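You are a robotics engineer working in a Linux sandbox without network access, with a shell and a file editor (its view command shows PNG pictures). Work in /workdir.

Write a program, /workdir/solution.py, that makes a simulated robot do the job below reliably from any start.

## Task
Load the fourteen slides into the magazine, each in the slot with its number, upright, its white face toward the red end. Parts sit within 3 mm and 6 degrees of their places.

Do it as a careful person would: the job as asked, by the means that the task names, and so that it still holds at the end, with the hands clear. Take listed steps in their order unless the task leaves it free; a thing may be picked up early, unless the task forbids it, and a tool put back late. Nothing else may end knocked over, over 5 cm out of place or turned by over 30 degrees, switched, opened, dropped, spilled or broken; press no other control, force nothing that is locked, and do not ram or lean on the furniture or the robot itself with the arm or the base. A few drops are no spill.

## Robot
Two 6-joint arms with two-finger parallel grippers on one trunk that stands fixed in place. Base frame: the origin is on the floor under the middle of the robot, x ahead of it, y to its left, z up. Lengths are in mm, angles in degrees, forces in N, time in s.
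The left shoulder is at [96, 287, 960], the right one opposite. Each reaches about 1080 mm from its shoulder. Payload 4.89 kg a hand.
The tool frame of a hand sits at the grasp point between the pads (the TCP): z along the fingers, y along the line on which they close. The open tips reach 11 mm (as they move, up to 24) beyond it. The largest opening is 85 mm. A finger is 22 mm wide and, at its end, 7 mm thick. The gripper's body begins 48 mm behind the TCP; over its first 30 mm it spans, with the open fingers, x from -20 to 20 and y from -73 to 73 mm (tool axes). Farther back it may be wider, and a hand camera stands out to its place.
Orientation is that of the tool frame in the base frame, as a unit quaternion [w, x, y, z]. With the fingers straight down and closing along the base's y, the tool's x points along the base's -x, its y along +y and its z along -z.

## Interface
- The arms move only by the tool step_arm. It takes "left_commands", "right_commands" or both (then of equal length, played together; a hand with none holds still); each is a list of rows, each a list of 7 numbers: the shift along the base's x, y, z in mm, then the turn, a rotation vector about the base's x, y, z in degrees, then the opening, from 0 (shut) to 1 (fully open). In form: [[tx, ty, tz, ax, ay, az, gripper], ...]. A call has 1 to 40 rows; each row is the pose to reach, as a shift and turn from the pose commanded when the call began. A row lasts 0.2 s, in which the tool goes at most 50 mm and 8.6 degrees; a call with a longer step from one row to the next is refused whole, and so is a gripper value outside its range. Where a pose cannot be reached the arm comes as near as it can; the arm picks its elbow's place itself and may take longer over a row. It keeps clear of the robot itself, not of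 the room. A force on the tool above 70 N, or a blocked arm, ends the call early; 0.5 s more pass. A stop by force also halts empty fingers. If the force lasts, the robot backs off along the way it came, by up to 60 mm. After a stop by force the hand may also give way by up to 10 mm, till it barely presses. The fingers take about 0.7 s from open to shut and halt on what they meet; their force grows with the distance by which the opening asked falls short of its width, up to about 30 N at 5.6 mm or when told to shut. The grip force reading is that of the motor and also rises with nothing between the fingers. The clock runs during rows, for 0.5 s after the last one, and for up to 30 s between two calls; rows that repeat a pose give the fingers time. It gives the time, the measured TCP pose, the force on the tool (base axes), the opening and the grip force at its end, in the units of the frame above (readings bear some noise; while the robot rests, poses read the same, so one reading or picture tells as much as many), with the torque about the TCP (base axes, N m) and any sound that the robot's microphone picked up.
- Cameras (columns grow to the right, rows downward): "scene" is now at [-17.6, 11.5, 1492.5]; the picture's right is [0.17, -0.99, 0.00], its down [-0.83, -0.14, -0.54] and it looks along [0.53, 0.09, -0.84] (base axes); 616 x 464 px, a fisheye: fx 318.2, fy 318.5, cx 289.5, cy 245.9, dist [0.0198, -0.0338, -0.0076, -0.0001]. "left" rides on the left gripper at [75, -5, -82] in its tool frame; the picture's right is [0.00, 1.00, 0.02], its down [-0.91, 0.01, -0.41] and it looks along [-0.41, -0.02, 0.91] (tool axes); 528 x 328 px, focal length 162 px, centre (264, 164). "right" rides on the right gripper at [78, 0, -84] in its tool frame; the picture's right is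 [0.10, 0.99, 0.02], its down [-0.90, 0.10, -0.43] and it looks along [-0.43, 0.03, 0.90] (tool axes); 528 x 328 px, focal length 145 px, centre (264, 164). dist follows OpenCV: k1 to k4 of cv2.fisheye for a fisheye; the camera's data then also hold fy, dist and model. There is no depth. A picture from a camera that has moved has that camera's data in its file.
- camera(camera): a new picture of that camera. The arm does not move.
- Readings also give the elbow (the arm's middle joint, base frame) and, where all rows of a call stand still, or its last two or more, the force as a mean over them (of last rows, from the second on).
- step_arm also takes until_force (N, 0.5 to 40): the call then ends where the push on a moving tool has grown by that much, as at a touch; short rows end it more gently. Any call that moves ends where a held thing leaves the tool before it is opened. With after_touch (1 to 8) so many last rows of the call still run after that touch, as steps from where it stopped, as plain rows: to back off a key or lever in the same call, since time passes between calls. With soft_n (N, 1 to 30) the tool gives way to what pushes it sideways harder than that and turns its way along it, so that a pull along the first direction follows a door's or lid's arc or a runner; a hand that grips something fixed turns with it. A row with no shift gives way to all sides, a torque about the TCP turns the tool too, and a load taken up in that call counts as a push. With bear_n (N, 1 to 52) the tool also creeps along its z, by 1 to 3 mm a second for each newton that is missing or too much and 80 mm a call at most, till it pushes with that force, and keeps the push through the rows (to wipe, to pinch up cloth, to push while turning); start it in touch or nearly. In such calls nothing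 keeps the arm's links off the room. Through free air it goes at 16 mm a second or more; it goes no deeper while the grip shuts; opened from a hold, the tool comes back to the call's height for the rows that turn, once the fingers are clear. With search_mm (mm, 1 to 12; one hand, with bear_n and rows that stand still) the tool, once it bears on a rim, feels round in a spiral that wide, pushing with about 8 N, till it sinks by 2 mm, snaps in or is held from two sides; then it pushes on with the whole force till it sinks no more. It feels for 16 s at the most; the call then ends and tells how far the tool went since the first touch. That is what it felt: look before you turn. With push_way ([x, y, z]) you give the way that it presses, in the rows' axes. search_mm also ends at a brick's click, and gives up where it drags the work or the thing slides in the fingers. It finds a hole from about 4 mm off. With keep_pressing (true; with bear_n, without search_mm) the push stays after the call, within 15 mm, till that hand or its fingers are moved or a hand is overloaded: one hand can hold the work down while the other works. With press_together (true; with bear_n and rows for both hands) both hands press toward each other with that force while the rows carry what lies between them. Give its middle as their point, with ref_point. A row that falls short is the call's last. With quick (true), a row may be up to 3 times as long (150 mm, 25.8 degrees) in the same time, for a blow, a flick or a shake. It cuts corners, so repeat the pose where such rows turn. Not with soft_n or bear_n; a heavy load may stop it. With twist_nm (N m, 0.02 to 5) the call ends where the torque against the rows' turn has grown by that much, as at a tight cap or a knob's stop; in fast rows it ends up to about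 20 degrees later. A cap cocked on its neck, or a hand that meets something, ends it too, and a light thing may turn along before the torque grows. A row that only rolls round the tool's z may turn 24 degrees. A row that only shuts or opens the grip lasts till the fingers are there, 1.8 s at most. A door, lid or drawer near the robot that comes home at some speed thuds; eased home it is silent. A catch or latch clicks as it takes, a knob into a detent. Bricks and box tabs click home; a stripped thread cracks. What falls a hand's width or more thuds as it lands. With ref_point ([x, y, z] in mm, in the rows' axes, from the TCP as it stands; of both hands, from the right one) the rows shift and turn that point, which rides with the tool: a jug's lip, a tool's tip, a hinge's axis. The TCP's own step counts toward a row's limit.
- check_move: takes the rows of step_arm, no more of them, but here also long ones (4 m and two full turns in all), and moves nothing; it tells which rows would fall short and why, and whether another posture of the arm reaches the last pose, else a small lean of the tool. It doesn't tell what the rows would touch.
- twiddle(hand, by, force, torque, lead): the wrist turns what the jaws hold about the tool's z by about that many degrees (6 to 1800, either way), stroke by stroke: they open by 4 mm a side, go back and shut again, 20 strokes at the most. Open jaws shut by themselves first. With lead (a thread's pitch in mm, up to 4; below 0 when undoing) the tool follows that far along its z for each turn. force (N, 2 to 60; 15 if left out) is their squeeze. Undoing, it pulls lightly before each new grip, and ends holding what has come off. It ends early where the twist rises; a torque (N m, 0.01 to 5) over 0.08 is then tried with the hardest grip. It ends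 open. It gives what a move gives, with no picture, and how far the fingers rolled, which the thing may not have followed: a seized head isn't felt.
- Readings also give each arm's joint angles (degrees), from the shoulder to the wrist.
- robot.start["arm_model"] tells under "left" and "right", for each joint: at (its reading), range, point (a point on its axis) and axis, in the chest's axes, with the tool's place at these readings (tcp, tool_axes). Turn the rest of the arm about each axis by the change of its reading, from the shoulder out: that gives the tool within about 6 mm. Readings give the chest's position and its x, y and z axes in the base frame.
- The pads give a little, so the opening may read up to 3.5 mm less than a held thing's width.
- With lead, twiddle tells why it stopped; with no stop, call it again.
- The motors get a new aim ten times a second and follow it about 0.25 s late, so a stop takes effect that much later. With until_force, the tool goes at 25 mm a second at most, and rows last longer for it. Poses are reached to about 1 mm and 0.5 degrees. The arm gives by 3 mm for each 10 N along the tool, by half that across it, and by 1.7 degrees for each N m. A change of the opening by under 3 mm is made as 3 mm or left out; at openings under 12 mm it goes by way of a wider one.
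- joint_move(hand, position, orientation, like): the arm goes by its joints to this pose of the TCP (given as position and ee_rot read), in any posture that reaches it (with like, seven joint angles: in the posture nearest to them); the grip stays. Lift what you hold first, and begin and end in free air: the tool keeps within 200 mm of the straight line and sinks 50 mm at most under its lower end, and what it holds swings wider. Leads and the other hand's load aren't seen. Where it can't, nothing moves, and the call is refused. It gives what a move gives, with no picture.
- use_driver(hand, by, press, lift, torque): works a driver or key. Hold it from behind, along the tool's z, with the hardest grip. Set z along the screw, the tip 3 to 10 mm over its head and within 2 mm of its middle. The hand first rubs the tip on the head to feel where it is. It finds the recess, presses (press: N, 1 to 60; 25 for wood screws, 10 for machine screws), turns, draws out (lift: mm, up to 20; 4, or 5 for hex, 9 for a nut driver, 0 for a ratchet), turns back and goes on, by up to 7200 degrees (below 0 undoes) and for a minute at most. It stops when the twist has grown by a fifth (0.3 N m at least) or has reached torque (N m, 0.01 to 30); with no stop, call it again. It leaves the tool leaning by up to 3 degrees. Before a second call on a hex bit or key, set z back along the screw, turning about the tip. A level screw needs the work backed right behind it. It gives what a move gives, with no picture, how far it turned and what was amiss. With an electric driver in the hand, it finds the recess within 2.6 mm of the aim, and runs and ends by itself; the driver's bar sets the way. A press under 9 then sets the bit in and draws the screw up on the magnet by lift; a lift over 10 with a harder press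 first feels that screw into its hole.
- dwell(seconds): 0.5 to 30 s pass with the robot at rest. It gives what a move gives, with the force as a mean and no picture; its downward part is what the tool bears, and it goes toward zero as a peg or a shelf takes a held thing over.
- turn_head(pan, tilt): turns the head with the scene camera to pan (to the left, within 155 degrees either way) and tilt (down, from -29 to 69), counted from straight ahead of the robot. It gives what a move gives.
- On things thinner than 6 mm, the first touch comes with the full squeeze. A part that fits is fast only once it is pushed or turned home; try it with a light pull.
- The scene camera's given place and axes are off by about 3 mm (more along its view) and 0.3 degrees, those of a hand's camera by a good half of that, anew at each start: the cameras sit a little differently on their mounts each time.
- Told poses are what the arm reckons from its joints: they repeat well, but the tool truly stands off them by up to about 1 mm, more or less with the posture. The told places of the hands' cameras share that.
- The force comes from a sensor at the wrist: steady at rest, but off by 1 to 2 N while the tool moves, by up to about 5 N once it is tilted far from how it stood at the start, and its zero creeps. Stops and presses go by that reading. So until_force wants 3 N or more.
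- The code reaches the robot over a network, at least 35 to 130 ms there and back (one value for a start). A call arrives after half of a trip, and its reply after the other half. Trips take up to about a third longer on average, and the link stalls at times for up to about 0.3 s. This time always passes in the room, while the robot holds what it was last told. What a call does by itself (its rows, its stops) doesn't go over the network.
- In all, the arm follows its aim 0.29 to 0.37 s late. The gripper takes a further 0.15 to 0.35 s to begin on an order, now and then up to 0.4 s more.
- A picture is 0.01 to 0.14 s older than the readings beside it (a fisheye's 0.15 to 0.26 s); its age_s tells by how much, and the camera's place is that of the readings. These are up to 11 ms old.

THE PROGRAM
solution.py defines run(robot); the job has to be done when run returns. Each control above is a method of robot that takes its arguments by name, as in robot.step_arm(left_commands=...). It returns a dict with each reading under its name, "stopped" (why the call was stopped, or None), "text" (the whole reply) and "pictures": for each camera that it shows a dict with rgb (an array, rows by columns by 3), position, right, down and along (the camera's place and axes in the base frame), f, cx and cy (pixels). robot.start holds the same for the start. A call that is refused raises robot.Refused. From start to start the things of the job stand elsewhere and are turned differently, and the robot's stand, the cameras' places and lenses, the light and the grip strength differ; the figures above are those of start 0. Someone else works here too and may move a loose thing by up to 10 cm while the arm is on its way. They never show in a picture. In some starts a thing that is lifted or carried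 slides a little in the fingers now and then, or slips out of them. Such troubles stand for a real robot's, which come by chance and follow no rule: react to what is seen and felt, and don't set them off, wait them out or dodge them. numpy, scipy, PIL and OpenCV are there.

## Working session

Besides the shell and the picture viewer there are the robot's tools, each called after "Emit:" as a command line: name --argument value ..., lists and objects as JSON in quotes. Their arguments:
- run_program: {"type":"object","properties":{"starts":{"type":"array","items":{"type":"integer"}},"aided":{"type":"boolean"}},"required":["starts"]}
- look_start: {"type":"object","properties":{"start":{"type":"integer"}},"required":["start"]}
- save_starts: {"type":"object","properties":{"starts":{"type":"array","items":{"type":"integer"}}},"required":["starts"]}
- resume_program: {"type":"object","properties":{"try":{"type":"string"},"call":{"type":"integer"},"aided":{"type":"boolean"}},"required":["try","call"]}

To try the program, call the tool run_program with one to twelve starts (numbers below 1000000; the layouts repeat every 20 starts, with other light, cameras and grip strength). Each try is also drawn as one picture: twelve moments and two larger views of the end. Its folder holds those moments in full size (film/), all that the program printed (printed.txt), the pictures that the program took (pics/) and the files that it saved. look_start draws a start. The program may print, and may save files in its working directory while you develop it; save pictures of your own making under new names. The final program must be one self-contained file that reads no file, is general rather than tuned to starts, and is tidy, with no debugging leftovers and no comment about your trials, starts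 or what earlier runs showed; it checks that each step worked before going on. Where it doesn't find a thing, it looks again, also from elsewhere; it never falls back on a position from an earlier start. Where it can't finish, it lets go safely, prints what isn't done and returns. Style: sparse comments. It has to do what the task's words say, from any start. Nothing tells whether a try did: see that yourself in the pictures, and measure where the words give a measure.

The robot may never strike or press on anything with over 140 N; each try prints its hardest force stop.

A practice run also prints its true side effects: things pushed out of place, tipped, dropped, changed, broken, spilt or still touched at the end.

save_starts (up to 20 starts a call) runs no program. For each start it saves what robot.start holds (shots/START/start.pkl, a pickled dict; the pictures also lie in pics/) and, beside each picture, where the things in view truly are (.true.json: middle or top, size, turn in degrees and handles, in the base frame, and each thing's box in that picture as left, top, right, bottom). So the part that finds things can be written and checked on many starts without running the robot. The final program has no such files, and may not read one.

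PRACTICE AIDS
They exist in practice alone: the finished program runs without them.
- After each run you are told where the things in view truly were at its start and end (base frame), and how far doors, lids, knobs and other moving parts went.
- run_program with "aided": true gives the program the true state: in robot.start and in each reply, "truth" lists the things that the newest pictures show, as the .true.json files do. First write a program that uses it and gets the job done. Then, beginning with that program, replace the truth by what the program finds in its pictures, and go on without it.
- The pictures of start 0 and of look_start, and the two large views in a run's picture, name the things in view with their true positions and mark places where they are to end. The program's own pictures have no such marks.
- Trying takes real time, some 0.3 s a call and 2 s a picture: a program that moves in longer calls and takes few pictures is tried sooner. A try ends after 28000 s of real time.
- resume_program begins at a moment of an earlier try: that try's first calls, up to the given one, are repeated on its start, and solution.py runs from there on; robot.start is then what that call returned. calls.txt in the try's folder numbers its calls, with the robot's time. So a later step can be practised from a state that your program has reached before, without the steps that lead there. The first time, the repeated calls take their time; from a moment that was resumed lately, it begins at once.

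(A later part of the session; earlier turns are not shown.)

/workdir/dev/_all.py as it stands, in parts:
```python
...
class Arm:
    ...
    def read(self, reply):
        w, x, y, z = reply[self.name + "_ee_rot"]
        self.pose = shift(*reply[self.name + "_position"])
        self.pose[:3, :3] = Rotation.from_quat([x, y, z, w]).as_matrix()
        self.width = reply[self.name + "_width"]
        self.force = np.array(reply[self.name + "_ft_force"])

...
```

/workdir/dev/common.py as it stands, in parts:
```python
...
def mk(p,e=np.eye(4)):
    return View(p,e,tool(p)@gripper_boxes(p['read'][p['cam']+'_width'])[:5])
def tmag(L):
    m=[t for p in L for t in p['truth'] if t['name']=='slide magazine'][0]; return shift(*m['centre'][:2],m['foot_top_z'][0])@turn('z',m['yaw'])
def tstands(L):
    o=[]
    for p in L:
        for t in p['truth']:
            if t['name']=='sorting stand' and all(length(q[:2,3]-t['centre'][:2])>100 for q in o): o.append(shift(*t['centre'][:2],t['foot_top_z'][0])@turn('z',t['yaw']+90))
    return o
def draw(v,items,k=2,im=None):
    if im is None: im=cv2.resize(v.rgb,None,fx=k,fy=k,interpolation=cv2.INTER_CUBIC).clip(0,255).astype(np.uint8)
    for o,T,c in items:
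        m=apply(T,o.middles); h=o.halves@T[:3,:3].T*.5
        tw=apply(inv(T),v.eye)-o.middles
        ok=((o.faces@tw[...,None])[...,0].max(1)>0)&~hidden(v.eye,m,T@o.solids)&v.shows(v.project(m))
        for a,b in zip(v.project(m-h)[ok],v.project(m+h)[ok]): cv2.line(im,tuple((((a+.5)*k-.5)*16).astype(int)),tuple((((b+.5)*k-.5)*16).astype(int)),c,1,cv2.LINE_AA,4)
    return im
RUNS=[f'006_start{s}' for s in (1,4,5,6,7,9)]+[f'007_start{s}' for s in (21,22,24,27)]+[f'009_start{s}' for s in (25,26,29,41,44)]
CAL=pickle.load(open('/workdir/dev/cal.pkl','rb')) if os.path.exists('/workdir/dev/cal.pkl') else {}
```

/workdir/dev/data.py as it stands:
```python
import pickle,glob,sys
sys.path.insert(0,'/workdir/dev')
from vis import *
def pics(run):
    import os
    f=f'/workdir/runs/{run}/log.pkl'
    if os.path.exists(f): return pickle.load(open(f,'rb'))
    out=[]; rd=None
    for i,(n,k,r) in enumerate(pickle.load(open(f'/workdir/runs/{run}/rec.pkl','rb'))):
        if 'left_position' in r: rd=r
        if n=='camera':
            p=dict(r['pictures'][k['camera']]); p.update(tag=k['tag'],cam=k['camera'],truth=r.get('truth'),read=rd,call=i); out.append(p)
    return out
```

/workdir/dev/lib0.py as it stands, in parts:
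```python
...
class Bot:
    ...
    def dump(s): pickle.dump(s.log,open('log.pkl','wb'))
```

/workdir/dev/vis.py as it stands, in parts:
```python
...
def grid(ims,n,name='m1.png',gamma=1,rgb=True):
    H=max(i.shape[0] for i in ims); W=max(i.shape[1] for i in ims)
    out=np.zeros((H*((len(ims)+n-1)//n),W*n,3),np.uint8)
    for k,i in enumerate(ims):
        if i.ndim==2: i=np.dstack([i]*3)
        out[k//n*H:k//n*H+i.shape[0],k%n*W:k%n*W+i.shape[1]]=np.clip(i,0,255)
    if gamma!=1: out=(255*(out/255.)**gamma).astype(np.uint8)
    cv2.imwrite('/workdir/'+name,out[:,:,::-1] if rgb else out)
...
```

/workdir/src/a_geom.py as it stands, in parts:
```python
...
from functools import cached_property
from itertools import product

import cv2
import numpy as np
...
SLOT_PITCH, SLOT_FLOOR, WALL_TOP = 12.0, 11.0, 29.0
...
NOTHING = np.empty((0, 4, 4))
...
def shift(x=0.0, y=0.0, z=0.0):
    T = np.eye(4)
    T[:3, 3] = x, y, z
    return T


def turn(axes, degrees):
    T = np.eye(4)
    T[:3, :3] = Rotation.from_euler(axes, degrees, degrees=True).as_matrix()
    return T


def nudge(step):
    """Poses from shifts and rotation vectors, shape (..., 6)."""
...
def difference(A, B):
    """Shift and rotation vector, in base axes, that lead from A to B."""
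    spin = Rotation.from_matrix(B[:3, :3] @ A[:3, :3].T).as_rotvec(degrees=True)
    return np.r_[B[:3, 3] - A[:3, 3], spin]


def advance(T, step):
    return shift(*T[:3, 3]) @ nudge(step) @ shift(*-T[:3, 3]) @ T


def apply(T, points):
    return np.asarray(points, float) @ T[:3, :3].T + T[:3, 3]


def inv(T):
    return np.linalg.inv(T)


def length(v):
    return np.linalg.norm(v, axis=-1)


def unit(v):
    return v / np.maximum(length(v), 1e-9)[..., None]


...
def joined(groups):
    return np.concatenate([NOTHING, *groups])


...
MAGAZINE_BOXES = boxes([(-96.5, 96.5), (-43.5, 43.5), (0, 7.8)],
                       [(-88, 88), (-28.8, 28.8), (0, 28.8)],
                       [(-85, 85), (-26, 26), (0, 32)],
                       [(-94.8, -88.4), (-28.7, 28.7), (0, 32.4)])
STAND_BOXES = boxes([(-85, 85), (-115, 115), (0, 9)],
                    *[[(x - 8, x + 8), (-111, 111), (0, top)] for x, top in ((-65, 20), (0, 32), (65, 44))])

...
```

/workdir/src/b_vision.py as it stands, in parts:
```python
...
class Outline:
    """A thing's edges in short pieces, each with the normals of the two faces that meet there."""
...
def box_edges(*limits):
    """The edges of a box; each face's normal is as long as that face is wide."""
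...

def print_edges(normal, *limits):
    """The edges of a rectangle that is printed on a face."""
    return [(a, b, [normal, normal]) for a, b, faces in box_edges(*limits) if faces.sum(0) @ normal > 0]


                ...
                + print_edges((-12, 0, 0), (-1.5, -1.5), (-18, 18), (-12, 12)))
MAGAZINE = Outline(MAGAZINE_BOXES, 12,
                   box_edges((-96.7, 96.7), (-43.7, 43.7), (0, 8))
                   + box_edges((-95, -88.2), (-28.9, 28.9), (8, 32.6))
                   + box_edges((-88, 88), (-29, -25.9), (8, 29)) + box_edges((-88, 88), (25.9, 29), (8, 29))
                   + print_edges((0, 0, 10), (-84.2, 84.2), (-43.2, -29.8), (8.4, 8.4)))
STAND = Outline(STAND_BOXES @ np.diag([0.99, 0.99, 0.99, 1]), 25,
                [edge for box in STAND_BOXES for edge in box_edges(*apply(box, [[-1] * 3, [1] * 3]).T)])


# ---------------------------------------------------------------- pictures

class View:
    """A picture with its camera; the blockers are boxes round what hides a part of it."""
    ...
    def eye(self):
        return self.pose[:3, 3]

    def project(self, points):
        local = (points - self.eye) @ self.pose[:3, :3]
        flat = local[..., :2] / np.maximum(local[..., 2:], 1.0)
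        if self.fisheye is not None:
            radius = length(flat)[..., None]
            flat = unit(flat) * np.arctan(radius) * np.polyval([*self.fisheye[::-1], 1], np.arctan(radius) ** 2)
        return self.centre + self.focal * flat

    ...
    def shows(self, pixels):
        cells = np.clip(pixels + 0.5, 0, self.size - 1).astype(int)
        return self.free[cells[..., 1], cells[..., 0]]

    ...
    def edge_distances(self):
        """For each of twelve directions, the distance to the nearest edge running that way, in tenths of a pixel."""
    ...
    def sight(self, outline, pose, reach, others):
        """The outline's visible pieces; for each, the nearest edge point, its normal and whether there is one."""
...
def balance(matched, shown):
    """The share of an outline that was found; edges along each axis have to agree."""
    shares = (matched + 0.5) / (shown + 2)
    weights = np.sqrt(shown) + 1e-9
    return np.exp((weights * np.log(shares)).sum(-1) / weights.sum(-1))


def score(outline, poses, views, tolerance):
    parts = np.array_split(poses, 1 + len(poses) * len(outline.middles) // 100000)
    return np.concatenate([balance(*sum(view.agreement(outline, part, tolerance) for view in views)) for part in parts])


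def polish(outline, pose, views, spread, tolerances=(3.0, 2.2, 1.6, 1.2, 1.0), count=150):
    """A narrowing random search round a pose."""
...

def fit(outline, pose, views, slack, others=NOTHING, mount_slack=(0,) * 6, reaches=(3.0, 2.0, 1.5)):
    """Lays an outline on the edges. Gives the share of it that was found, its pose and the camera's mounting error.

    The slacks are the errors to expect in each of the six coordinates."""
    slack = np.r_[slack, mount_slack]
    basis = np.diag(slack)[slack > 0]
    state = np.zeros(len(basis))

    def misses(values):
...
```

View /workdir/m1.png

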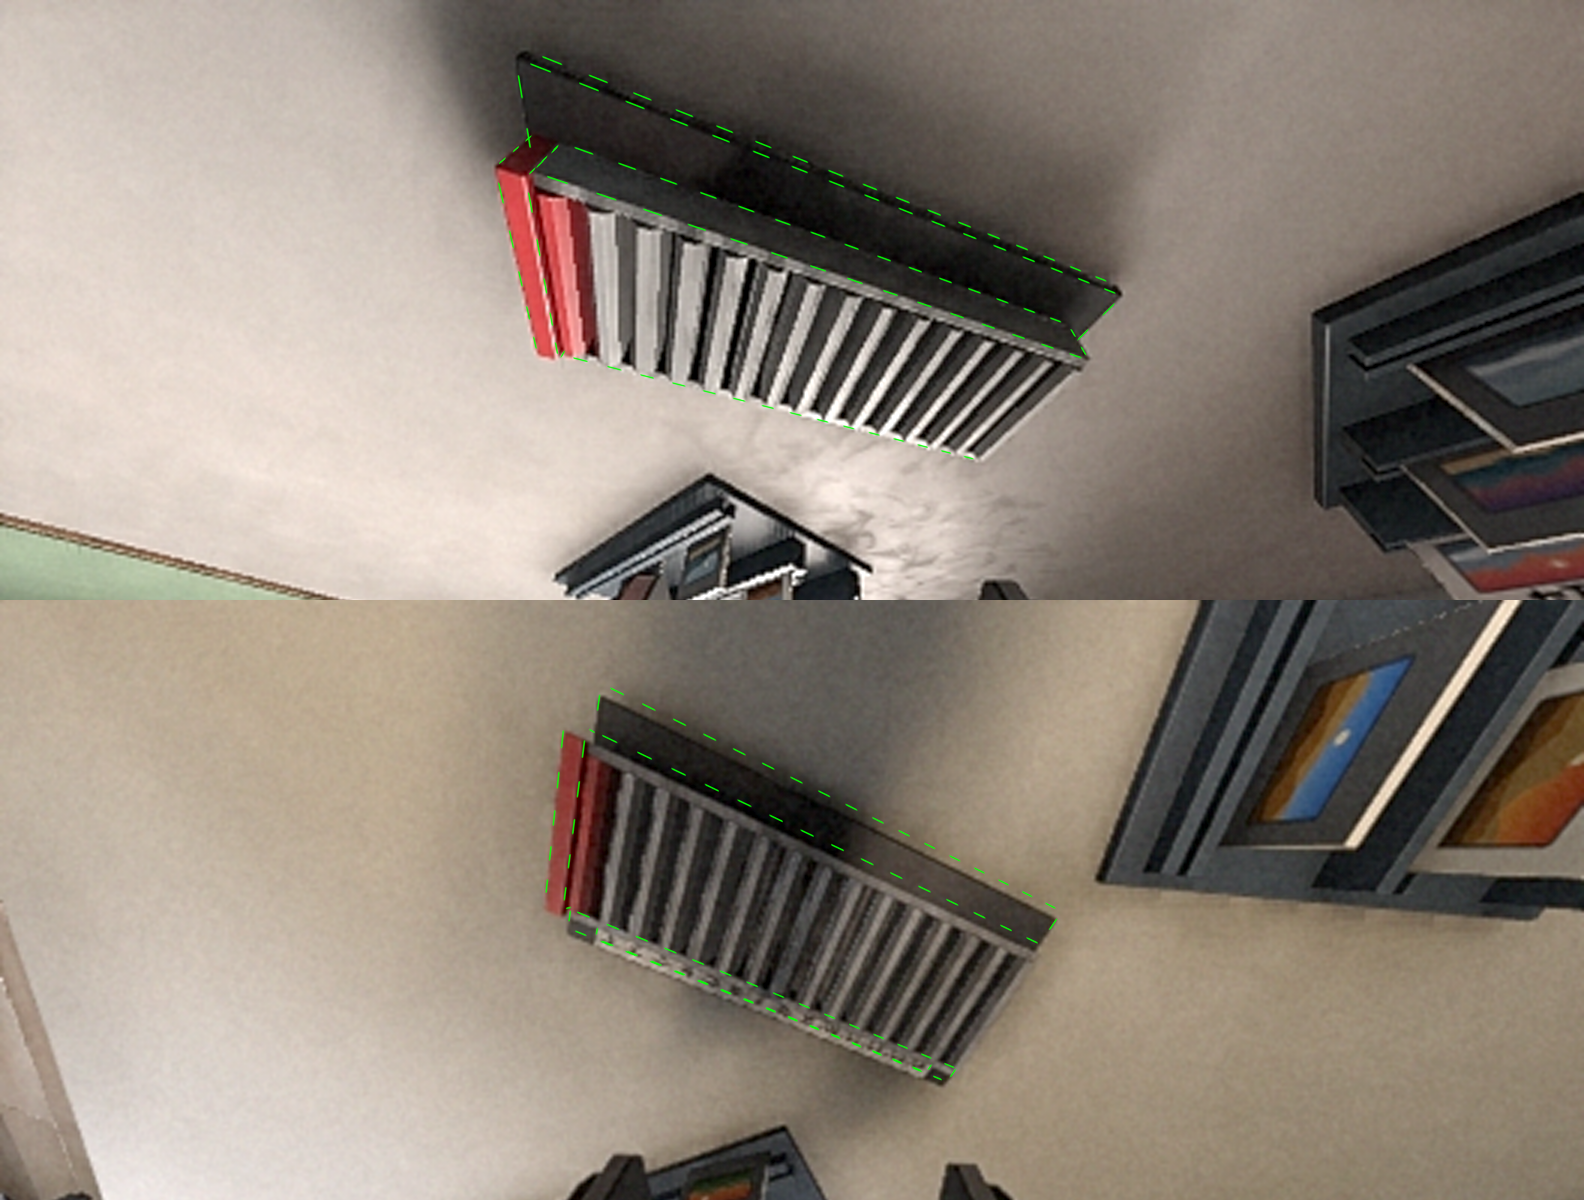

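```bash
cd /workdir && python - <<'E'
s=open('src/b_vision.py').read()
a=s.index("def fit(")
s=s[:a]+'''def adjust(outline, views, sights, placings, state, reach):
    """A robust least-squares step. placings maps a state to the thing's pose as each view shows it."""
    def misses(values):
        return np.concatenate([((view.project(apply(pose, outline.middles[seen])) - found) * normals).sum(1)
                               for view, pose, (seen, found, normals, _) in zip(views, placings(values), sights)])

    trust, first = np.concatenate([sight[3] for sight in sights]), misses(state)
    prior, change = np.eye(len(state)), np.zeros(len(state))
    slopes = np.array([(misses(state + 0.01 * step) - first) / 0.01 for step in prior])
    for scale in np.linspace(reach, reach / 3, 6):
        weighted = slopes * 3 * trust / (1 + ((first + change @ slopes) / scale) ** 2) ** 2
        change = -np.linalg.solve(weighted @ slopes.T + prior, weighted @ first + state)
    ways = np.concatenate([outline.ways[sight[0]] for sight in sights])
    return balance(((trust > 0) & (abs(misses(state + change)) < 0.8)) @ ways, ways.sum(0)), state + change


def fit(outline, pose, views, slack, others=NOTHING):
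    """Lays an outline on the edges near it. Gives the share of it that was found, and its pose."""
    state = np.zeros(6)
    for reach in (2.5, 1.75, 1.5):
        sights = [view.sight(outline, advance(pose, state * slack), reach, others) for view in views]
        share, state = adjust(outline, views, sights, lambda s: [advance(pose, s * slack)] * len(views), state, reach)
    return share, advance(pose, state * slack)


def track(outline, pose, views, slack, others=NOTHING):
    """Finds a thing that is off by about the slack, given for each of the six coordinates."""
    starts = [pose, polish(outline, pose, views, slack, count=400)[1]]
    return max((fit(outline, start, views, slack, others) for start in starts), key=itemgetter(0))


def calibrate(magazine, views):
    """The magazine's pose and the camera's mounting error that explain all views together."""
    def unpack(values):
        return advance(magazine, values[:6] * (5, 5, 0.3, 0, 0, 3)), nudge(values[6:] * (2, 2, 3, 0.2, 0.2, 0.2))

    def placings(values):
        pose, mount = unpack(values)
        return [view.pose @ inv(view.pose @ mount) @ pose for view in views]

    poses = [track(MAGAZINE, magazine, [view], (4, 4, 2, 0, 0, 1))[1] for view in views]
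    state = np.zeros(12)
    for reach in (8.0, 2.0, 1.5, 1.5):
        sights = [view.sight(MAGAZINE, pose, min(reach, 2), NOTHING) for view, pose in zip(views, poses)]
        share, state = adjust(MAGAZINE, views, sights, placings, state, reach)
        poses = placings(state)
    return share, *unpack(state)


'''
open('src/b_vision.py','w').write(s)
s=open('src/a_geom.py').read()
s=s.replace("from itertools import product\n","from itertools import product\nfrom operator import itemgetter\n")
open('src/a_geom.py','w').write(s)
E
cat > dev/t5.py <<'E'
from common import *
from collections import defaultdict
C={}; RES=defaultdict(list)
for r in RUNS:
    L=pics(r)
    for cam in('left','right'):
        P=[p for p in L if p['tag']=='cal' and p['cam']==cam]; M=tmag(P)
        t=time.time(); s,T,e=calibrate(M,[mk(p) for p in P])
        C[r,cam]=(T,e)
        lat=[(inv(T)@fit(MAGAZINE,T,[mk(p,e)],(2,2,0,0,0,1))[1])[1,3] for p in P]
        if len(sys.argv)>1: print(r[4:],cam[0],round(s,2),difference(M,T)[[0,1,2,5]].round(1),difference(np.eye(4),e).round(1),np.round(np.std(lat),2))
        RES['lat'].append((np.std(lat),s,T[2,3]-M[2,3]))
        if r[:3]=='006' and cam=='right': continue
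        for p in P:
            v=mk(p,e); o=MAGAZINE; seen,f,n,ex=v.sight(o,T,1.5,NOTHING); m=o.middles[seen]
            res=((f-v.project(apply(T,m)))*n).sum(1)
            out=unit(o.faces[seen]).sum(1); out[abs(m[:,2]-8.4)<.01]=(m[abs(m[:,2]-8.4)<.01]-[0,-36.5,8.4])*(1-o.ways[seen][abs(m[:,2]-8.4)<.01])
            sg=np.sign(((v.project(apply(T,m+unit(out*[1,1,0.01])))-v.project(apply(T,m)))*n).sum(1))
            tw=apply(inv(T),v.eye)-m; w=(o.faces[seen]@tw[...,None])[...,0]*v.focal[0]/length(tw)[:,None]**2
            for i in range(len(m)):
                k=tuple(np.where(o.ways[seen][i]>0,0,m[i]).round(1).tolist())+(int(np.digitize(w[i].min(),[0.3,2.5])),)
                RES[k].append(res[i]*sg[i] if ex[i] else np.nan)
pickle.dump(C,open('dev/cal.pkl','wb'))
print(np.mean(RES['lat'],0),np.std(RES.pop('lat'),0))
for k in sorted(RES):
    a=np.array(RES[k])
    if len(a)>60: print(k,len(a),'ex %.2f med %.2f mad %.2f'%(np.mean(a==a),np.nanmedian(a),np.nanmedian(abs(a-np.nanmedian(a)))))
E
python dev/t5.py v
```

```text
start1 l 0.71 [ 3.1 -0.1 -0.2  0.2] [ 0.9  0.8 -2.1 -0.   0.1  0.1] 0.16
start1 r 0.82 [ 1.1 -1.1  0.1  0. ] [-4.  -1.9 -1.1 -0.2 -0.1 -0. ] 0.27
start4 l 0.95 [ 0.2 -0.3 -0.3  0.4] [-0.6 -0.9 -3.6  0.  -0.1 -0. ] 0.09
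start4 r 0.71 [-4.3 -2.1 -0.   0.1] [-2.8 -1.4 -1.9 -0.1  0.1  0.1] 0.04
start5 l 0.87 [0.5 0.6 0.2 0.1] [-0.3 -1.  -1.9 -0.  -0.2 -0.1] 0.1
start5 r 0.79 [-0.2  0.6 -0.1  0.2] [-1.8  0.  -2.8 -0.  -0.1 -0. ] 0.14
start6 l 0.95 [-0.1  0.1  0.5  0.4] [-2.2 -0.4  0.9 -0.   0.1  0.1] 0.1
start6 r 0.82 [-0.7  0.4  0.5  0.5] [-0.  -0.5 -2.4 -0.2 -0.1 -0.1] 0.13
start7 l 0.9 [ 0.4  0.1 -0.2  0. ] [-1.1 -1.3 -4.1 -0.1 -0.  -0. ] 0.03
start7 r 0.87 [ 0.4  0.4 -0.5 -0. ] [-0.8  0.2  0.3  0.1  0.   0. ] 0.03
start9 l 0.94 [-0.1 -0.1  0.2 -0.1] [-1.4 -0.7  2.6  0.2 -0.1 -0. ] 0.06
start9 r 0.81 [-0.   0.3  0.2 -0.3] [-2.3 -0.8 -1.6 -0.  -0.   0. ] 0.25
start21 l 0.93 [ 0.5 -0.4  0.3  0.1] [-0.8  0.1 -2.5 -0.2  0.1 -0.1] 0.1
start21 r 0.94 [ 0.  -0.6  0.3  0.1] [-2.2  2.1 -0.2 -0.1  0.  -0.1] 0.05
start22 l 0.92 [-0.2  0.2  0.2 -0.6] [ 1.3 -3.6 -6.3 -0.2 -0.1  0.1] 0.18
start22 r 0.89 [-0.1  0.4 -0.2 -0.3] [-1.3  1.3  1.4 -0.1 -0.1  0.1] 0.14
start24 l 0.9 [ 0.5 -0.   0.4  0.5] [-0.2 -2.9  0.9 -0.4  0.2 -0.1] 0.18
start24 r 0.92 [ 0.2 -0.1  0.3  0.2] [-1.9  0.5  3.6  0.1 -0.   0. ] 0.11
start27 l 0.93 [ 1.  -0.5  0.1 -0.2] [ 0.2 -0.9 -1.1  0.  -0.  -0.1] 0.08
start27 r 0.87 [ 0.3 -0.3 -0.3 -0. ] [ 0.1 -0.5  1.8  0.1  0.   0.1] 0.2
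start25 l 0.92 [0.7 0.  0.3 0.3] [-2.  -0.3 -2.7 -0.3  0.1 -0.1] 0.09
start25 r 0.95 [ 0.3 -0.2 -0.   0.2] [-1.5  0.4  2.1 -0.1 -0.2  0.1] 0.13
start26 l 0.94 [-0.1 -0.2  0.3  0.4] [-1.8 -2.   2.4 -0.  -0.  -0. ] 0.04
start26 r 0.86 [ 0.2 -0.   0.6  0.5] [-2.7 -0.8  0.4 -0.1  0.1  0. ] 0.18
start29 l 0.92 [ 0.1 -1.7  0.2 -0.2] [-1.2 -2.2 -0.8 -0.   0.2  0.1] 0.14
start29 r 0.92 [ 0.3 -0.3 -0.   0. ] [-1.7 -0.  -3.1 -0.   0.2 -0.1] 0.1
start41 l 0.88 [-0.5 -1.  -0.3  0.1] [-1.6 -0.4  1.3  0.2  0.  -0.1] 0.08
start41 r 0.89 [ 0.4 -0.7 -0.  -0. ] [-0.8 -0.4 -1.   0.1 -0.1 -0.1] 0.05
start44 l 0.94 [-0.  -0.7  0.   0.1] [-1.1 -0.9 -1.3  0.   0.   0.1] 0.03
start44 r 0.9 [-0.3 -0.8 -0.   0.5] [-2.4  1.3 -4.1 -0.   0.1 -0.1] 0.12
[0.11 0.89 0.08] [0.06 0.06 0.27]
(-96.7, 0.0, 8.0, 0) 182 ex 1.00 med -0.03 mad 0.13
(-95.0, 0.0, 32.6, 0) 524 ex 1.00 med -0.14 mad 0.18
(-88.2, -28.9, 0.0, 0) 87 ex 1.00 med -0.18 mad 0.46
(-88.2, 0.0, 32.6, 2) 524 ex 1.00 med -0.20 mad 0.18
(-88.2, 28.9, 0.0, 0) 90 ex 0.99 med -0.40 mad 0.41
(-84.2, 0.0, 8.4, 2) 161 ex 1.00 med 0.20 mad 0.15
(0.0, -43.7, 0.0, 0) 150 ex 0.99 med -0.45 mad 0.37
(0.0, -43.7, 8.0, 0) 1524 ex 1.00 med -0.29 mad 0.16
(0.0, -43.7, 8.0, 1) 176 ex 1.00 med -0.20 mad 0.12
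(0.0, -43.2, 8.4, 2) 1568 ex 1.00 med 0.06 mad 0.13
(0.0, -29.8, 8.4, 2) 442 ex 1.00 med -0.48 mad 0.16
(0.0, -29.0, 8.0, 0) 214 ex 1.00 med -0.04 mad 0.39
(0.0, -29.0, 29.0, 0) 1459 ex 0.98 med 0.14 mad 0.31
(0.0, -29.0, 29.0, 1) 93 ex 1.00 med -0.02 mad 0.16
(0.0, -29.0, 29.0, 2) 125 ex 1.00 med -0.02 mad 0.12
(0.0, 29.0, 8.0, 0) 266 ex 1.00 med -0.20 mad 0.18
(0.0, 29.0, 29.0, 0) 1412 ex 0.99 med 0.00 mad 0.12
(0.0, 29.0, 29.0, 1) 128 ex 0.98 med 0.10 mad 0.18
(0.0, 29.0, 29.0, 2) 161 ex 1.00 med 0.10 mad 0.11
(0.0, 43.7, 0.0, 0) 201 ex 0.92 med -0.82 mad 0.29
(0.0, 43.7, 8.0, 0) 1500 ex 1.00 med -0.01 mad 0.13
(0.0, 43.7, 8.0, 1) 146 ex 1.00 med -0.12 mad 0.35
(0.0, 43.7, 8.0, 2) 85 ex 1.00 med -0.08 mad 0.22
(84.2, 0.0, 8.4, 2) 153 ex 1.00 med 0.29 mad 0.17
(96.7, 0.0, 8.0, 0) 321 ex 0.99 med 0.03 mad 0.19
```

```bash
cd /workdir && python - <<'E'
s=open('src/b_vision.py').read()
a=s.index("MAGAZINE = Outline"); b=s.index("STAND = Outline")
s=s[:a]+'''MAGAZINE = Outline(MAGAZINE_BOXES, 9,
                   top_edges([(-1, 0), (1, 0), (0, 1)], (-96.7, 96.7), (-43.7, 43.7), (0, 8))
                   + top_edges([(-1, 0), (1, 0)], (-94.9, -88.4), (-28.9, 28.9), (8, 32.6))
                   + top_edges([(0, -1), (0, 1)], (-88, 88), (-29, 29), (8, WALL_TOP))
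                   + print_edges((0, 0, 10), (-84.4, 84.4), (-43.2, -30.3), (8.4, 8.4)))
'''+s[b:]
s=s.replace('''def print_edges(''','''def top_edges(sides, *limits):
    return [edge for edge in box_edges(*limits) if np.sign(edge[2].sum(0)).tolist() in [[*side, 1] for side in sides]]


def print_edges(''')
s=s.replace('''    starts = [pose, polish(outline, pose, views, slack, count=400)[1]]
    return max((fit(outline, start, views, slack, others) for start in starts), key=itemgetter(0))
''','''    rough = polish(outline, pose, views, slack, count=400)[1]
    starts = [pose] + [rough @ shift(x) for x in (0, -3, 3, -6, 6)]
    return max((fit(outline, start, views, slack, others) for start in starts), key=itemgetter(0))
''')
open('src/b_vision.py','w').write(s)
s=open('src/a_geom.py').read()
s=s.replace("[(-94.8, -88.4), (-28.7","[(-94.7, -88.6), (-28.7")
open('src/a_geom.py','w').write(s)
E
python dev/t5.py v | cut -c1-90 | head -31
cat > dev/t6.py <<'E'
from common import *
ims=[]
for r,cam,idx in (('009_start26','right',(0,1,2)),('009_start41','right',(0,1,2))):
    L=pics(r); P=[p for p in L if p['tag']=='survey' and p['cam']==cam]; T,e=CAL[r,cam]
    S=min(tstands(L),key=lambda s:s[1,3])
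    for i in idx:
        v=mk(P[i],e); im=draw(v,[(STAND,S,(0,255,0))],3); c=(v.project(S[:3,3])*3).astype(int)
        ims.append(im[max(0,c[1]-250):c[1]+250,c[0]-360:c[0]+360])
grid(ims,2,gamma=.7)
E
python dev/t6.py
```

```text
start1 l 0.96 [-0.1 -0.7  0.  -0.1] [ 1.9 -0.4  1.4 -0.1  0.2 -0. ] 0.04
start1 r 0.83 [ 1.1 -1.   0.1 -0. ] [-4.  -1.9 -0.9 -0.2 -0.  -0.1] 0.14
start4 l 0.97 [ 0.2 -0.3 -0.4  0.4] [-0.5 -1.1 -3.4 -0.  -0.1 -0.1] 0.12
start4 r 0.83 [-0.5 -1.1 -0.   0.2] [-2.9 -1.7 -1.8 -0.2  0.1  0.1] 0.05
start5 l 0.93 [0.7 0.7 0.1 0.1] [-0.3 -1.  -1.7 -0.  -0.2 -0.1] 0.16
start5 r 0.81 [-0.1  0.6  0.   0.2] [-1.9 -0.  -2.9 -0.  -0.1 -0. ] 0.11
start6 l 0.98 [-0.1  0.2  0.4  0.4] [-2.2 -0.3  1.3  0.   0.1  0.1] 0.09
start6 r 0.86 [-0.7  0.5  0.3  0.5] [-0.3 -0.7 -2.  -0.2 -0.1 -0.1] 0.12
start7 l 0.93 [ 0.4  0.1 -0.4 -0. ] [-1.1 -1.3 -4.  -0.1 -0.   0. ] 0.04
start7 r 0.87 [ 0.4  0.3 -0.3 -0. ] [-0.8  0.2  0.2  0.1  0.  -0. ] 0.05
start9 l 0.98 [-0.1 -0.   0.1 -0.1] [-1.2 -0.7  2.7  0.2 -0.1 -0. ] 0.03
start9 r 0.76 [ 1.3 -3.1 -0.3 -0.2] [-2.3 -0.4 -0.6  0.2 -0.  -0.1] 0.03
start21 l 0.95 [ 0.5 -0.4  0.3  0. ] [-0.6 -0.  -2.5 -0.2  0.  -0. ] 0.04
start21 r 0.97 [-0.1 -0.6  0.1  0.1] [-2.   1.9  0.1 -0.1 -0.  -0.2] 0.03
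start22 l 0.96 [-0.1  0.1 -0.  -0.6] [ 1.  -3.7 -5.9 -0.2  0.   0.1] 0.12
start22 r 0.92 [ 0.   0.4 -0.1 -0.4] [-1.5  1.2  1.4 -0.1 -0.   0.2] 0.18
start24 l 0.94 [ 0.4 -0.   0.3  0.4] [-0.  -2.9  0.9 -0.4  0.1 -0.1] 0.26
start24 r 0.98 [ 0.1 -0.1  0.2  0.2] [-1.7  0.7  3.9  0.2 -0.1  0. ] 0.13
start27 l 0.98 [ 1.  -0.5 -0.  -0.2] [-0.1 -1.1 -0.9 -0.   0.  -0.1] 0.06
start27 r 0.94 [ 0.4 -0.3 -0.5 -0.1] [ 0.2 -0.8  2.1  0.1 -0.   0.1] 0.11
start25 l 0.96 [0.8 0.1 0.1 0.3] [-2.  -0.5 -2.4 -0.3  0.1 -0. ] 0.09
start25 r 0.98 [ 0.4 -0.2 -0.1  0.2] [-1.8  0.3  2.3 -0.1 -0.1  0.1] 0.12
start26 l 0.98 [ 0.  -0.1  0.3  0.4] [-1.8 -2.2  2.6 -0.  -0.  -0. ] 0.04
start26 r 0.91 [0.1 0.1 0.5 0.3] [-2.3 -0.8  0.6 -0.1 -0.1  0.1] 0.09
start29 l 0.97 [ 0.1 -1.6 -0.1 -0.2] [-1.3 -2.6 -0.4 -0.1  0.3  0. ] 0.13
start29 r 0.97 [ 0.3 -0.2 -0.4 -0. ] [-1.5  0.  -2.3  0.   0.2 -0.1] 0.11
start41 l 0.91 [-0.6 -1.  -0.3  0.1] [-1.2 -0.5  1.3  0.2 -0.1 -0.2] 0.07
start41 r 0.96 [ 0.4 -0.7 -0.1 -0. ] [-0.5 -0.2 -0.7  0.2 -0.1 -0.1] 0.08
start44 l 0.98 [-0.1 -0.6  0.1  0.1] [-0.7 -1.  -1.2  0.  -0.1 -0. ] 0.02
start44 r 0.94 [-0.3 -0.8 -0.4  0.6] [-2.4  1.  -3.7 -0.   0.1 -0.2] 0.1
[ 0.09  0.93 -0.01] [0.05 0.06 0.27]
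```

View /workdir/m1.png

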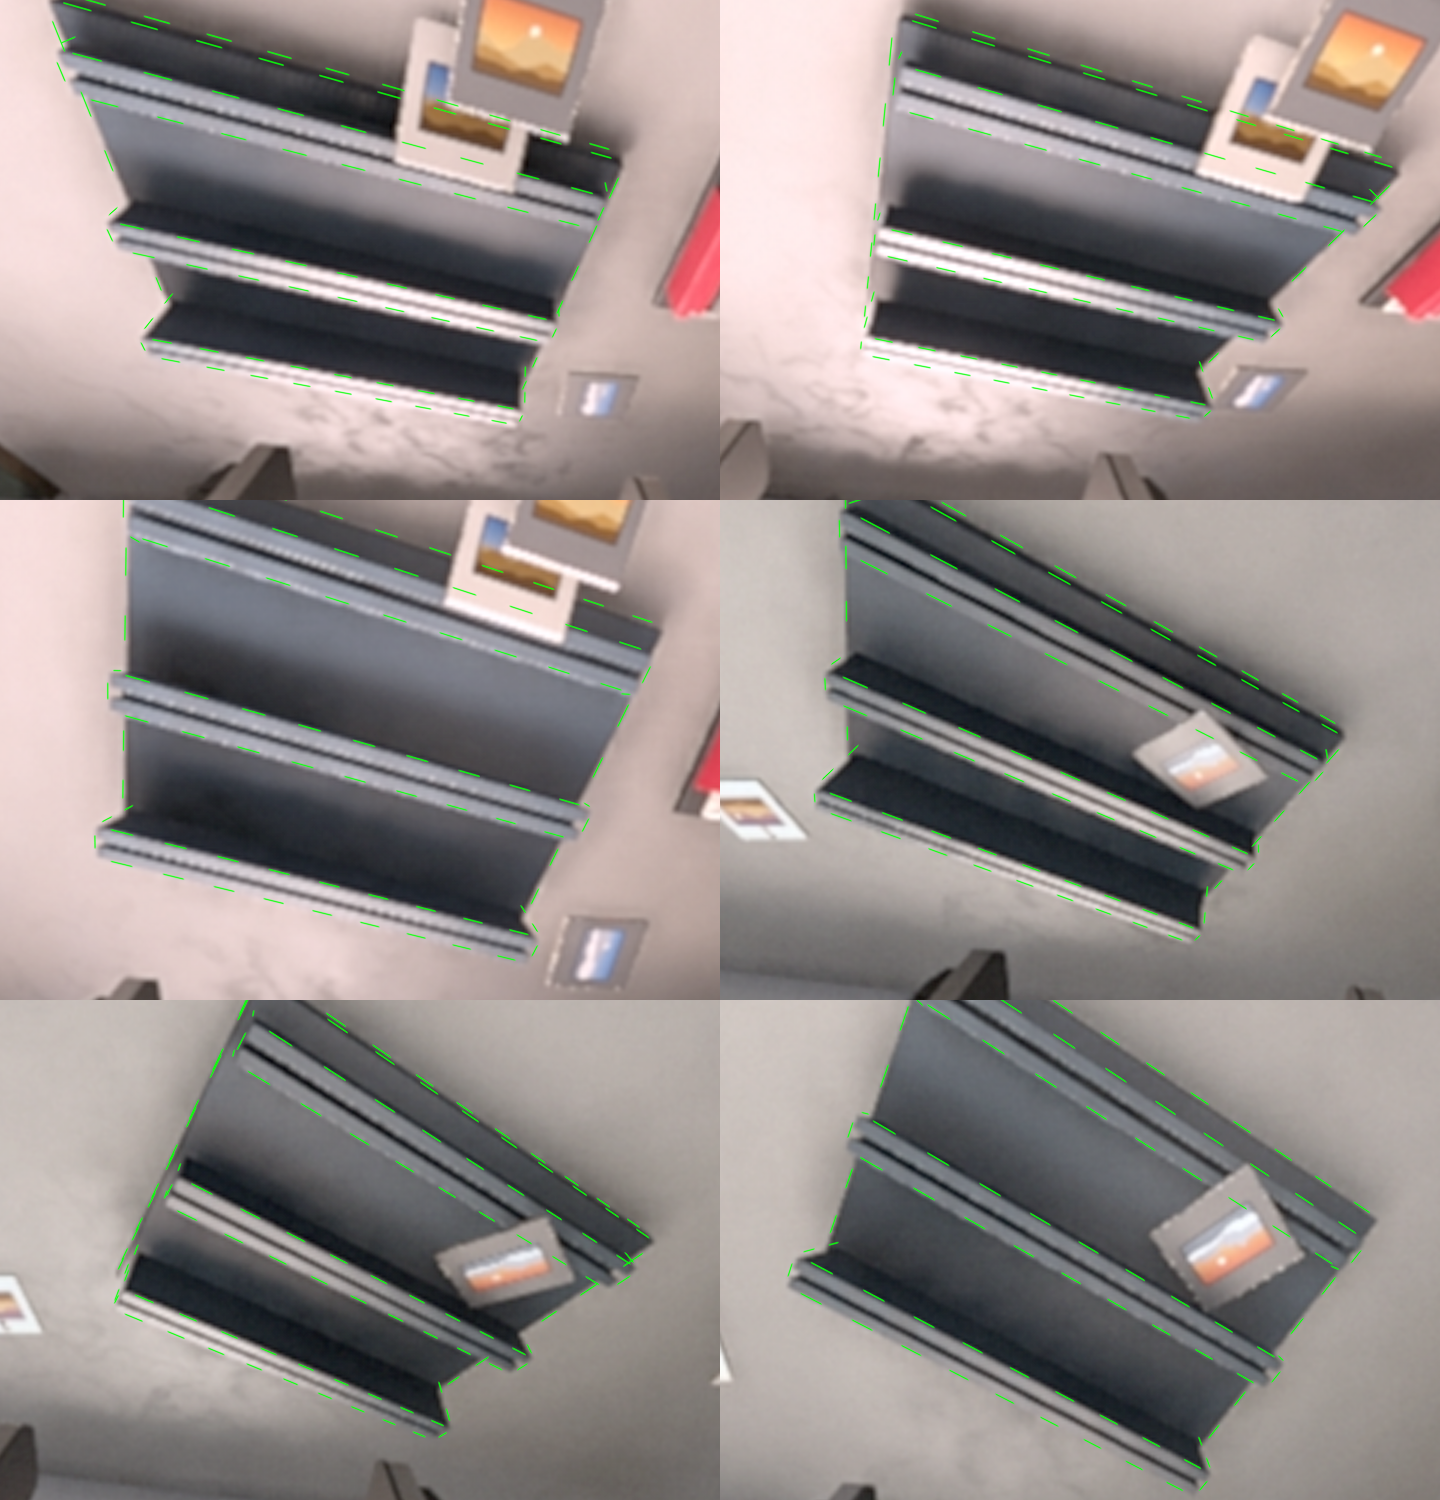

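```bash
cd /workdir && python - <<'E'
s=open('src/a_geom.py').read()
s=s.replace("[(x - 8, x + 8), (-111, 111), (0, top)]","[(x - 7, x + 7), (-115, 115), (9, top)]")
open('src/a_geom.py','w').write(s)
s=open('src/b_vision.py').read()
a=s.index("STAND = Outline"); b=s.index("# ---------------------------------------------------------------- pictures")
s=s[:a]+'''STAND = Outline(STAND_BOXES @ np.diag([0.99, 0.99, 0.99, 1]), 25,
                [edge for box in STAND_BOXES
                 for edge in top_edges([(-1, 0), (1, 0), (0, -1), (0, 1)], *apply(box, [[-1] * 3, [1] * 3]).T)])


'''+s[b:]
s+='''# ---------------------------------------------------------------- finding

def best_apart(scores, poses, count, distance, degrees=180.0):
    """The best poses, leaving out those that are like a better one."""
    order, chosen = np.argsort(-scores), []
    while len(order) and len(chosen) < count:
        chosen.append(poses[order[0]])
        near = length(poses[order, :3, 3] - chosen[-1][:3, 3]) < distance
        alike = (poses[order, :3, :3] * chosen[-1][:3, :3]).sum(1).min(1) >= np.cos(np.radians(degrees)) - 1e-6
        order = order[~(near & alike)]
    return chosen


def redness(view, points):
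    pixels = view.project(points)
    colours = view.colours(pixels) / np.median(view.rgb[view.free], axis=0)
    return (colours[..., 0] - colours[..., 1:].max(-1)) / (colours[..., 0] + 0.5) * view.shows(pixels)


def settle(outline, pose, views, doubt):
    """Polishes the pose of a thing that stands on the table, whose height is in doubt by that much."""
    ray = pose[:3, 3] - views[0].eye
    lifts = np.linspace(-doubt, doubt, 1 + 2 * int(doubt // 15))
    return max((polish(outline, shift(*ray * lift / ray[2]) @ pose, views, (6, 6, doubt / 15, 0, 0, 3))
                for lift in lifts), key=itemgetter(0))


def table_grid(height, step):
    return np.mgrid[300:1150:step, -600:700:step, height:height + 0.5][..., 0].transpose(1, 2, 0)


def find_magazine(views, table, doubt=0.0):
    """Tries the magazine's outline at every turn about the reddest spots."""
    grid = table_grid(table + 32, 3)
    red = np.max([cv2.blur(redness(view, grid), (3, 3)) for view in views], axis=0).ravel()
    reddest = np.argsort(-red)[:3000]
    spots = best_apart(red[reddest], nudge(np.pad(grid.reshape(-1, 3)[reddest], [(0, 0), (0, 3)])), 80, 6)
    turns = np.array([turn("z", yaw) @ shift(90, 0, -32) for yaw in range(0, 360, 4)])
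    poses = joined(spot @ turns for spot in spots)
    seeds = best_apart(score(MAGAZINE, poses, views, 2.5), poses, 6, 10, 20)
    return max((settle(MAGAZINE, seed, views, doubt) for seed in seeds), key=itemgetter(0))


def find_stands(view, table):
    """Tries the stand's outline wherever the picture is full of edges."""
    grid = table_grid(table, 10)
    pixels = view.project(grid + (0, 0, 20))
    cells = np.clip(2 * pixels + 1, 0, 2 * view.size - 1).astype(int)
    busy = np.float32((view.edge_distances.min(0)[cells[..., 1], cells[..., 0]] < 25) & view.shows(pixels))
    places = grid.reshape(-1, 3)[np.argsort(-cv2.blur(busy, (15, 15)).ravel())[:1500]]
    poses = nudge([(*place, 0, 0, yaw) for place in places for yaw in range(0, 360, 8)])
    seeds = best_apart(score(STAND, poses, [view], 2.5), poses, 24, 30, 20)
    scores, poses = map(np.array, zip(*[settle(STAND, seed, [view], 0) for seed in seeds]))
    return best_apart(scores[scores > 0.45], poses[scores > 0.45], 2, 170)


'''
open('src/b_vision.py','w').write(s)
E
cat > dev/t7.py <<'E'
from common import *
ims=[]
for r in RUNS:
    L=pics(r); p=L[0]; M=tmag(L); v=View(p); t=time.time()
    s,T=find_magazine([v],760,60); t1=time.time()
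    S=find_stands(v,M[2,3]); TS=tstands(L)
    print(r[4:],round(s,2),difference(M,T)[[0,1,2,5]].round(0),[(score(STAND,q[None],[v],1).round(2).item(),min((difference(x,q)[[0,1,5]].round(0).tolist() for x in TS),key=lambda d:length(d[:2]))) for q in S],round(t1-t,1),round(time.time()-t1,1))
    ims.append(draw(v,[(MAGAZINE,T,(0,255,0))]+[(STAND,q,(255,255,0)) for q in S],2)[360:620,340:860])
grid(ims,3)
E
python dev/t7.py
```

```text
start1 0.81 [  6.  -5. -15.  -1.] [(0.77, [-9.0, -4.0, -0.0]), (0.74, [-6.0, -9.0, -1.0])] 1.5 2.1
start4 0.81 [-6.  4.  6. -1.] [(0.69, [-3.0, 8.0, 1.0]), (0.69, [-3.0, 6.0, 1.0])] 1.5 2.2
start5 0.79 [-4.  2.  2. -0.] [(0.72, [-1.0, 2.0, -1.0]), (0.69, [-4.0, 3.0, 1.0])] 1.4 2.2
start6 0.68 [-0. -8.  3. -0.] [(0.73, [-1.0, -6.0, 0.0]), (0.68, [5.0, -7.0, 3.0])] 1.5 2.3
start7 0.81 [ -9. -10.   3.   1.] [(0.82, [-11.0, -15.0, -0.0]), (0.8, [-9.0, -12.0, -0.0])] 1.6 2.3
start9 0.68 [  24. -176.   33.  178.] [(0.71, [-2.0, 12.0, 2.0]), (0.69, [-1.0, 12.0, -0.0])] 1.5 2.1
start21 0.81 [-17.  -2.  15.   0.] [(0.76, [-9.0, 2.0, -178.0]), (0.72, [-3.0, -1.0, 1.0])] 1.4 2.2
start22 0.82 [ 19.   1. -43.  -2.] [(0.8, [-10.0, -3.0, 2.0]), (0.76, [-12.0, -3.0, 1.0])] 1.4 2.2
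start24 0.8 [-13.   3.  16.   1.] [(0.8, [-1.0, 8.0, 1.0]), (0.72, [-3.0, 2.0, -1.0])] 1.5 2.0
start27 0.8 [-10.  -0.   4.   1.] [(0.83, [-9.0, -6.0, 0.0]), (0.81, [-12.0, 1.0, 1.0])] 1.4 2.1
start25 0.8 [-3. -2. 13. -0.] [(0.75, [7.0, 0.0, -1.0]), (0.72, [2.0, -0.0, 0.0])] 1.4 2.2
start26 0.67 [10. -2. -3.  0.] [(0.71, [3.0, -4.0, 2.0]), (0.71, [6.0, 0.0, 1.0])] 1.4 1.9
start29 0.71 [-10.   7.   8.  -0.] [(0.77, [-5.0, 10.0, -0.0]), (0.75, [-5.0, 5.0, -1.0])] 1.4 2.1
start41 0.84 [-6.  5. -1.  0.] [(0.71, [-8.0, 8.0, 0.0]), (0.68, [-10.0, 2.0, 0.0])] 1.4 2.1
start44 0.82 [-3.  1.  6.  1.] [(0.71, [-2.0, -2.0, 0.0]), (0.69, [-4.0, 1.0, -2.0])] 1.5 2.0
```

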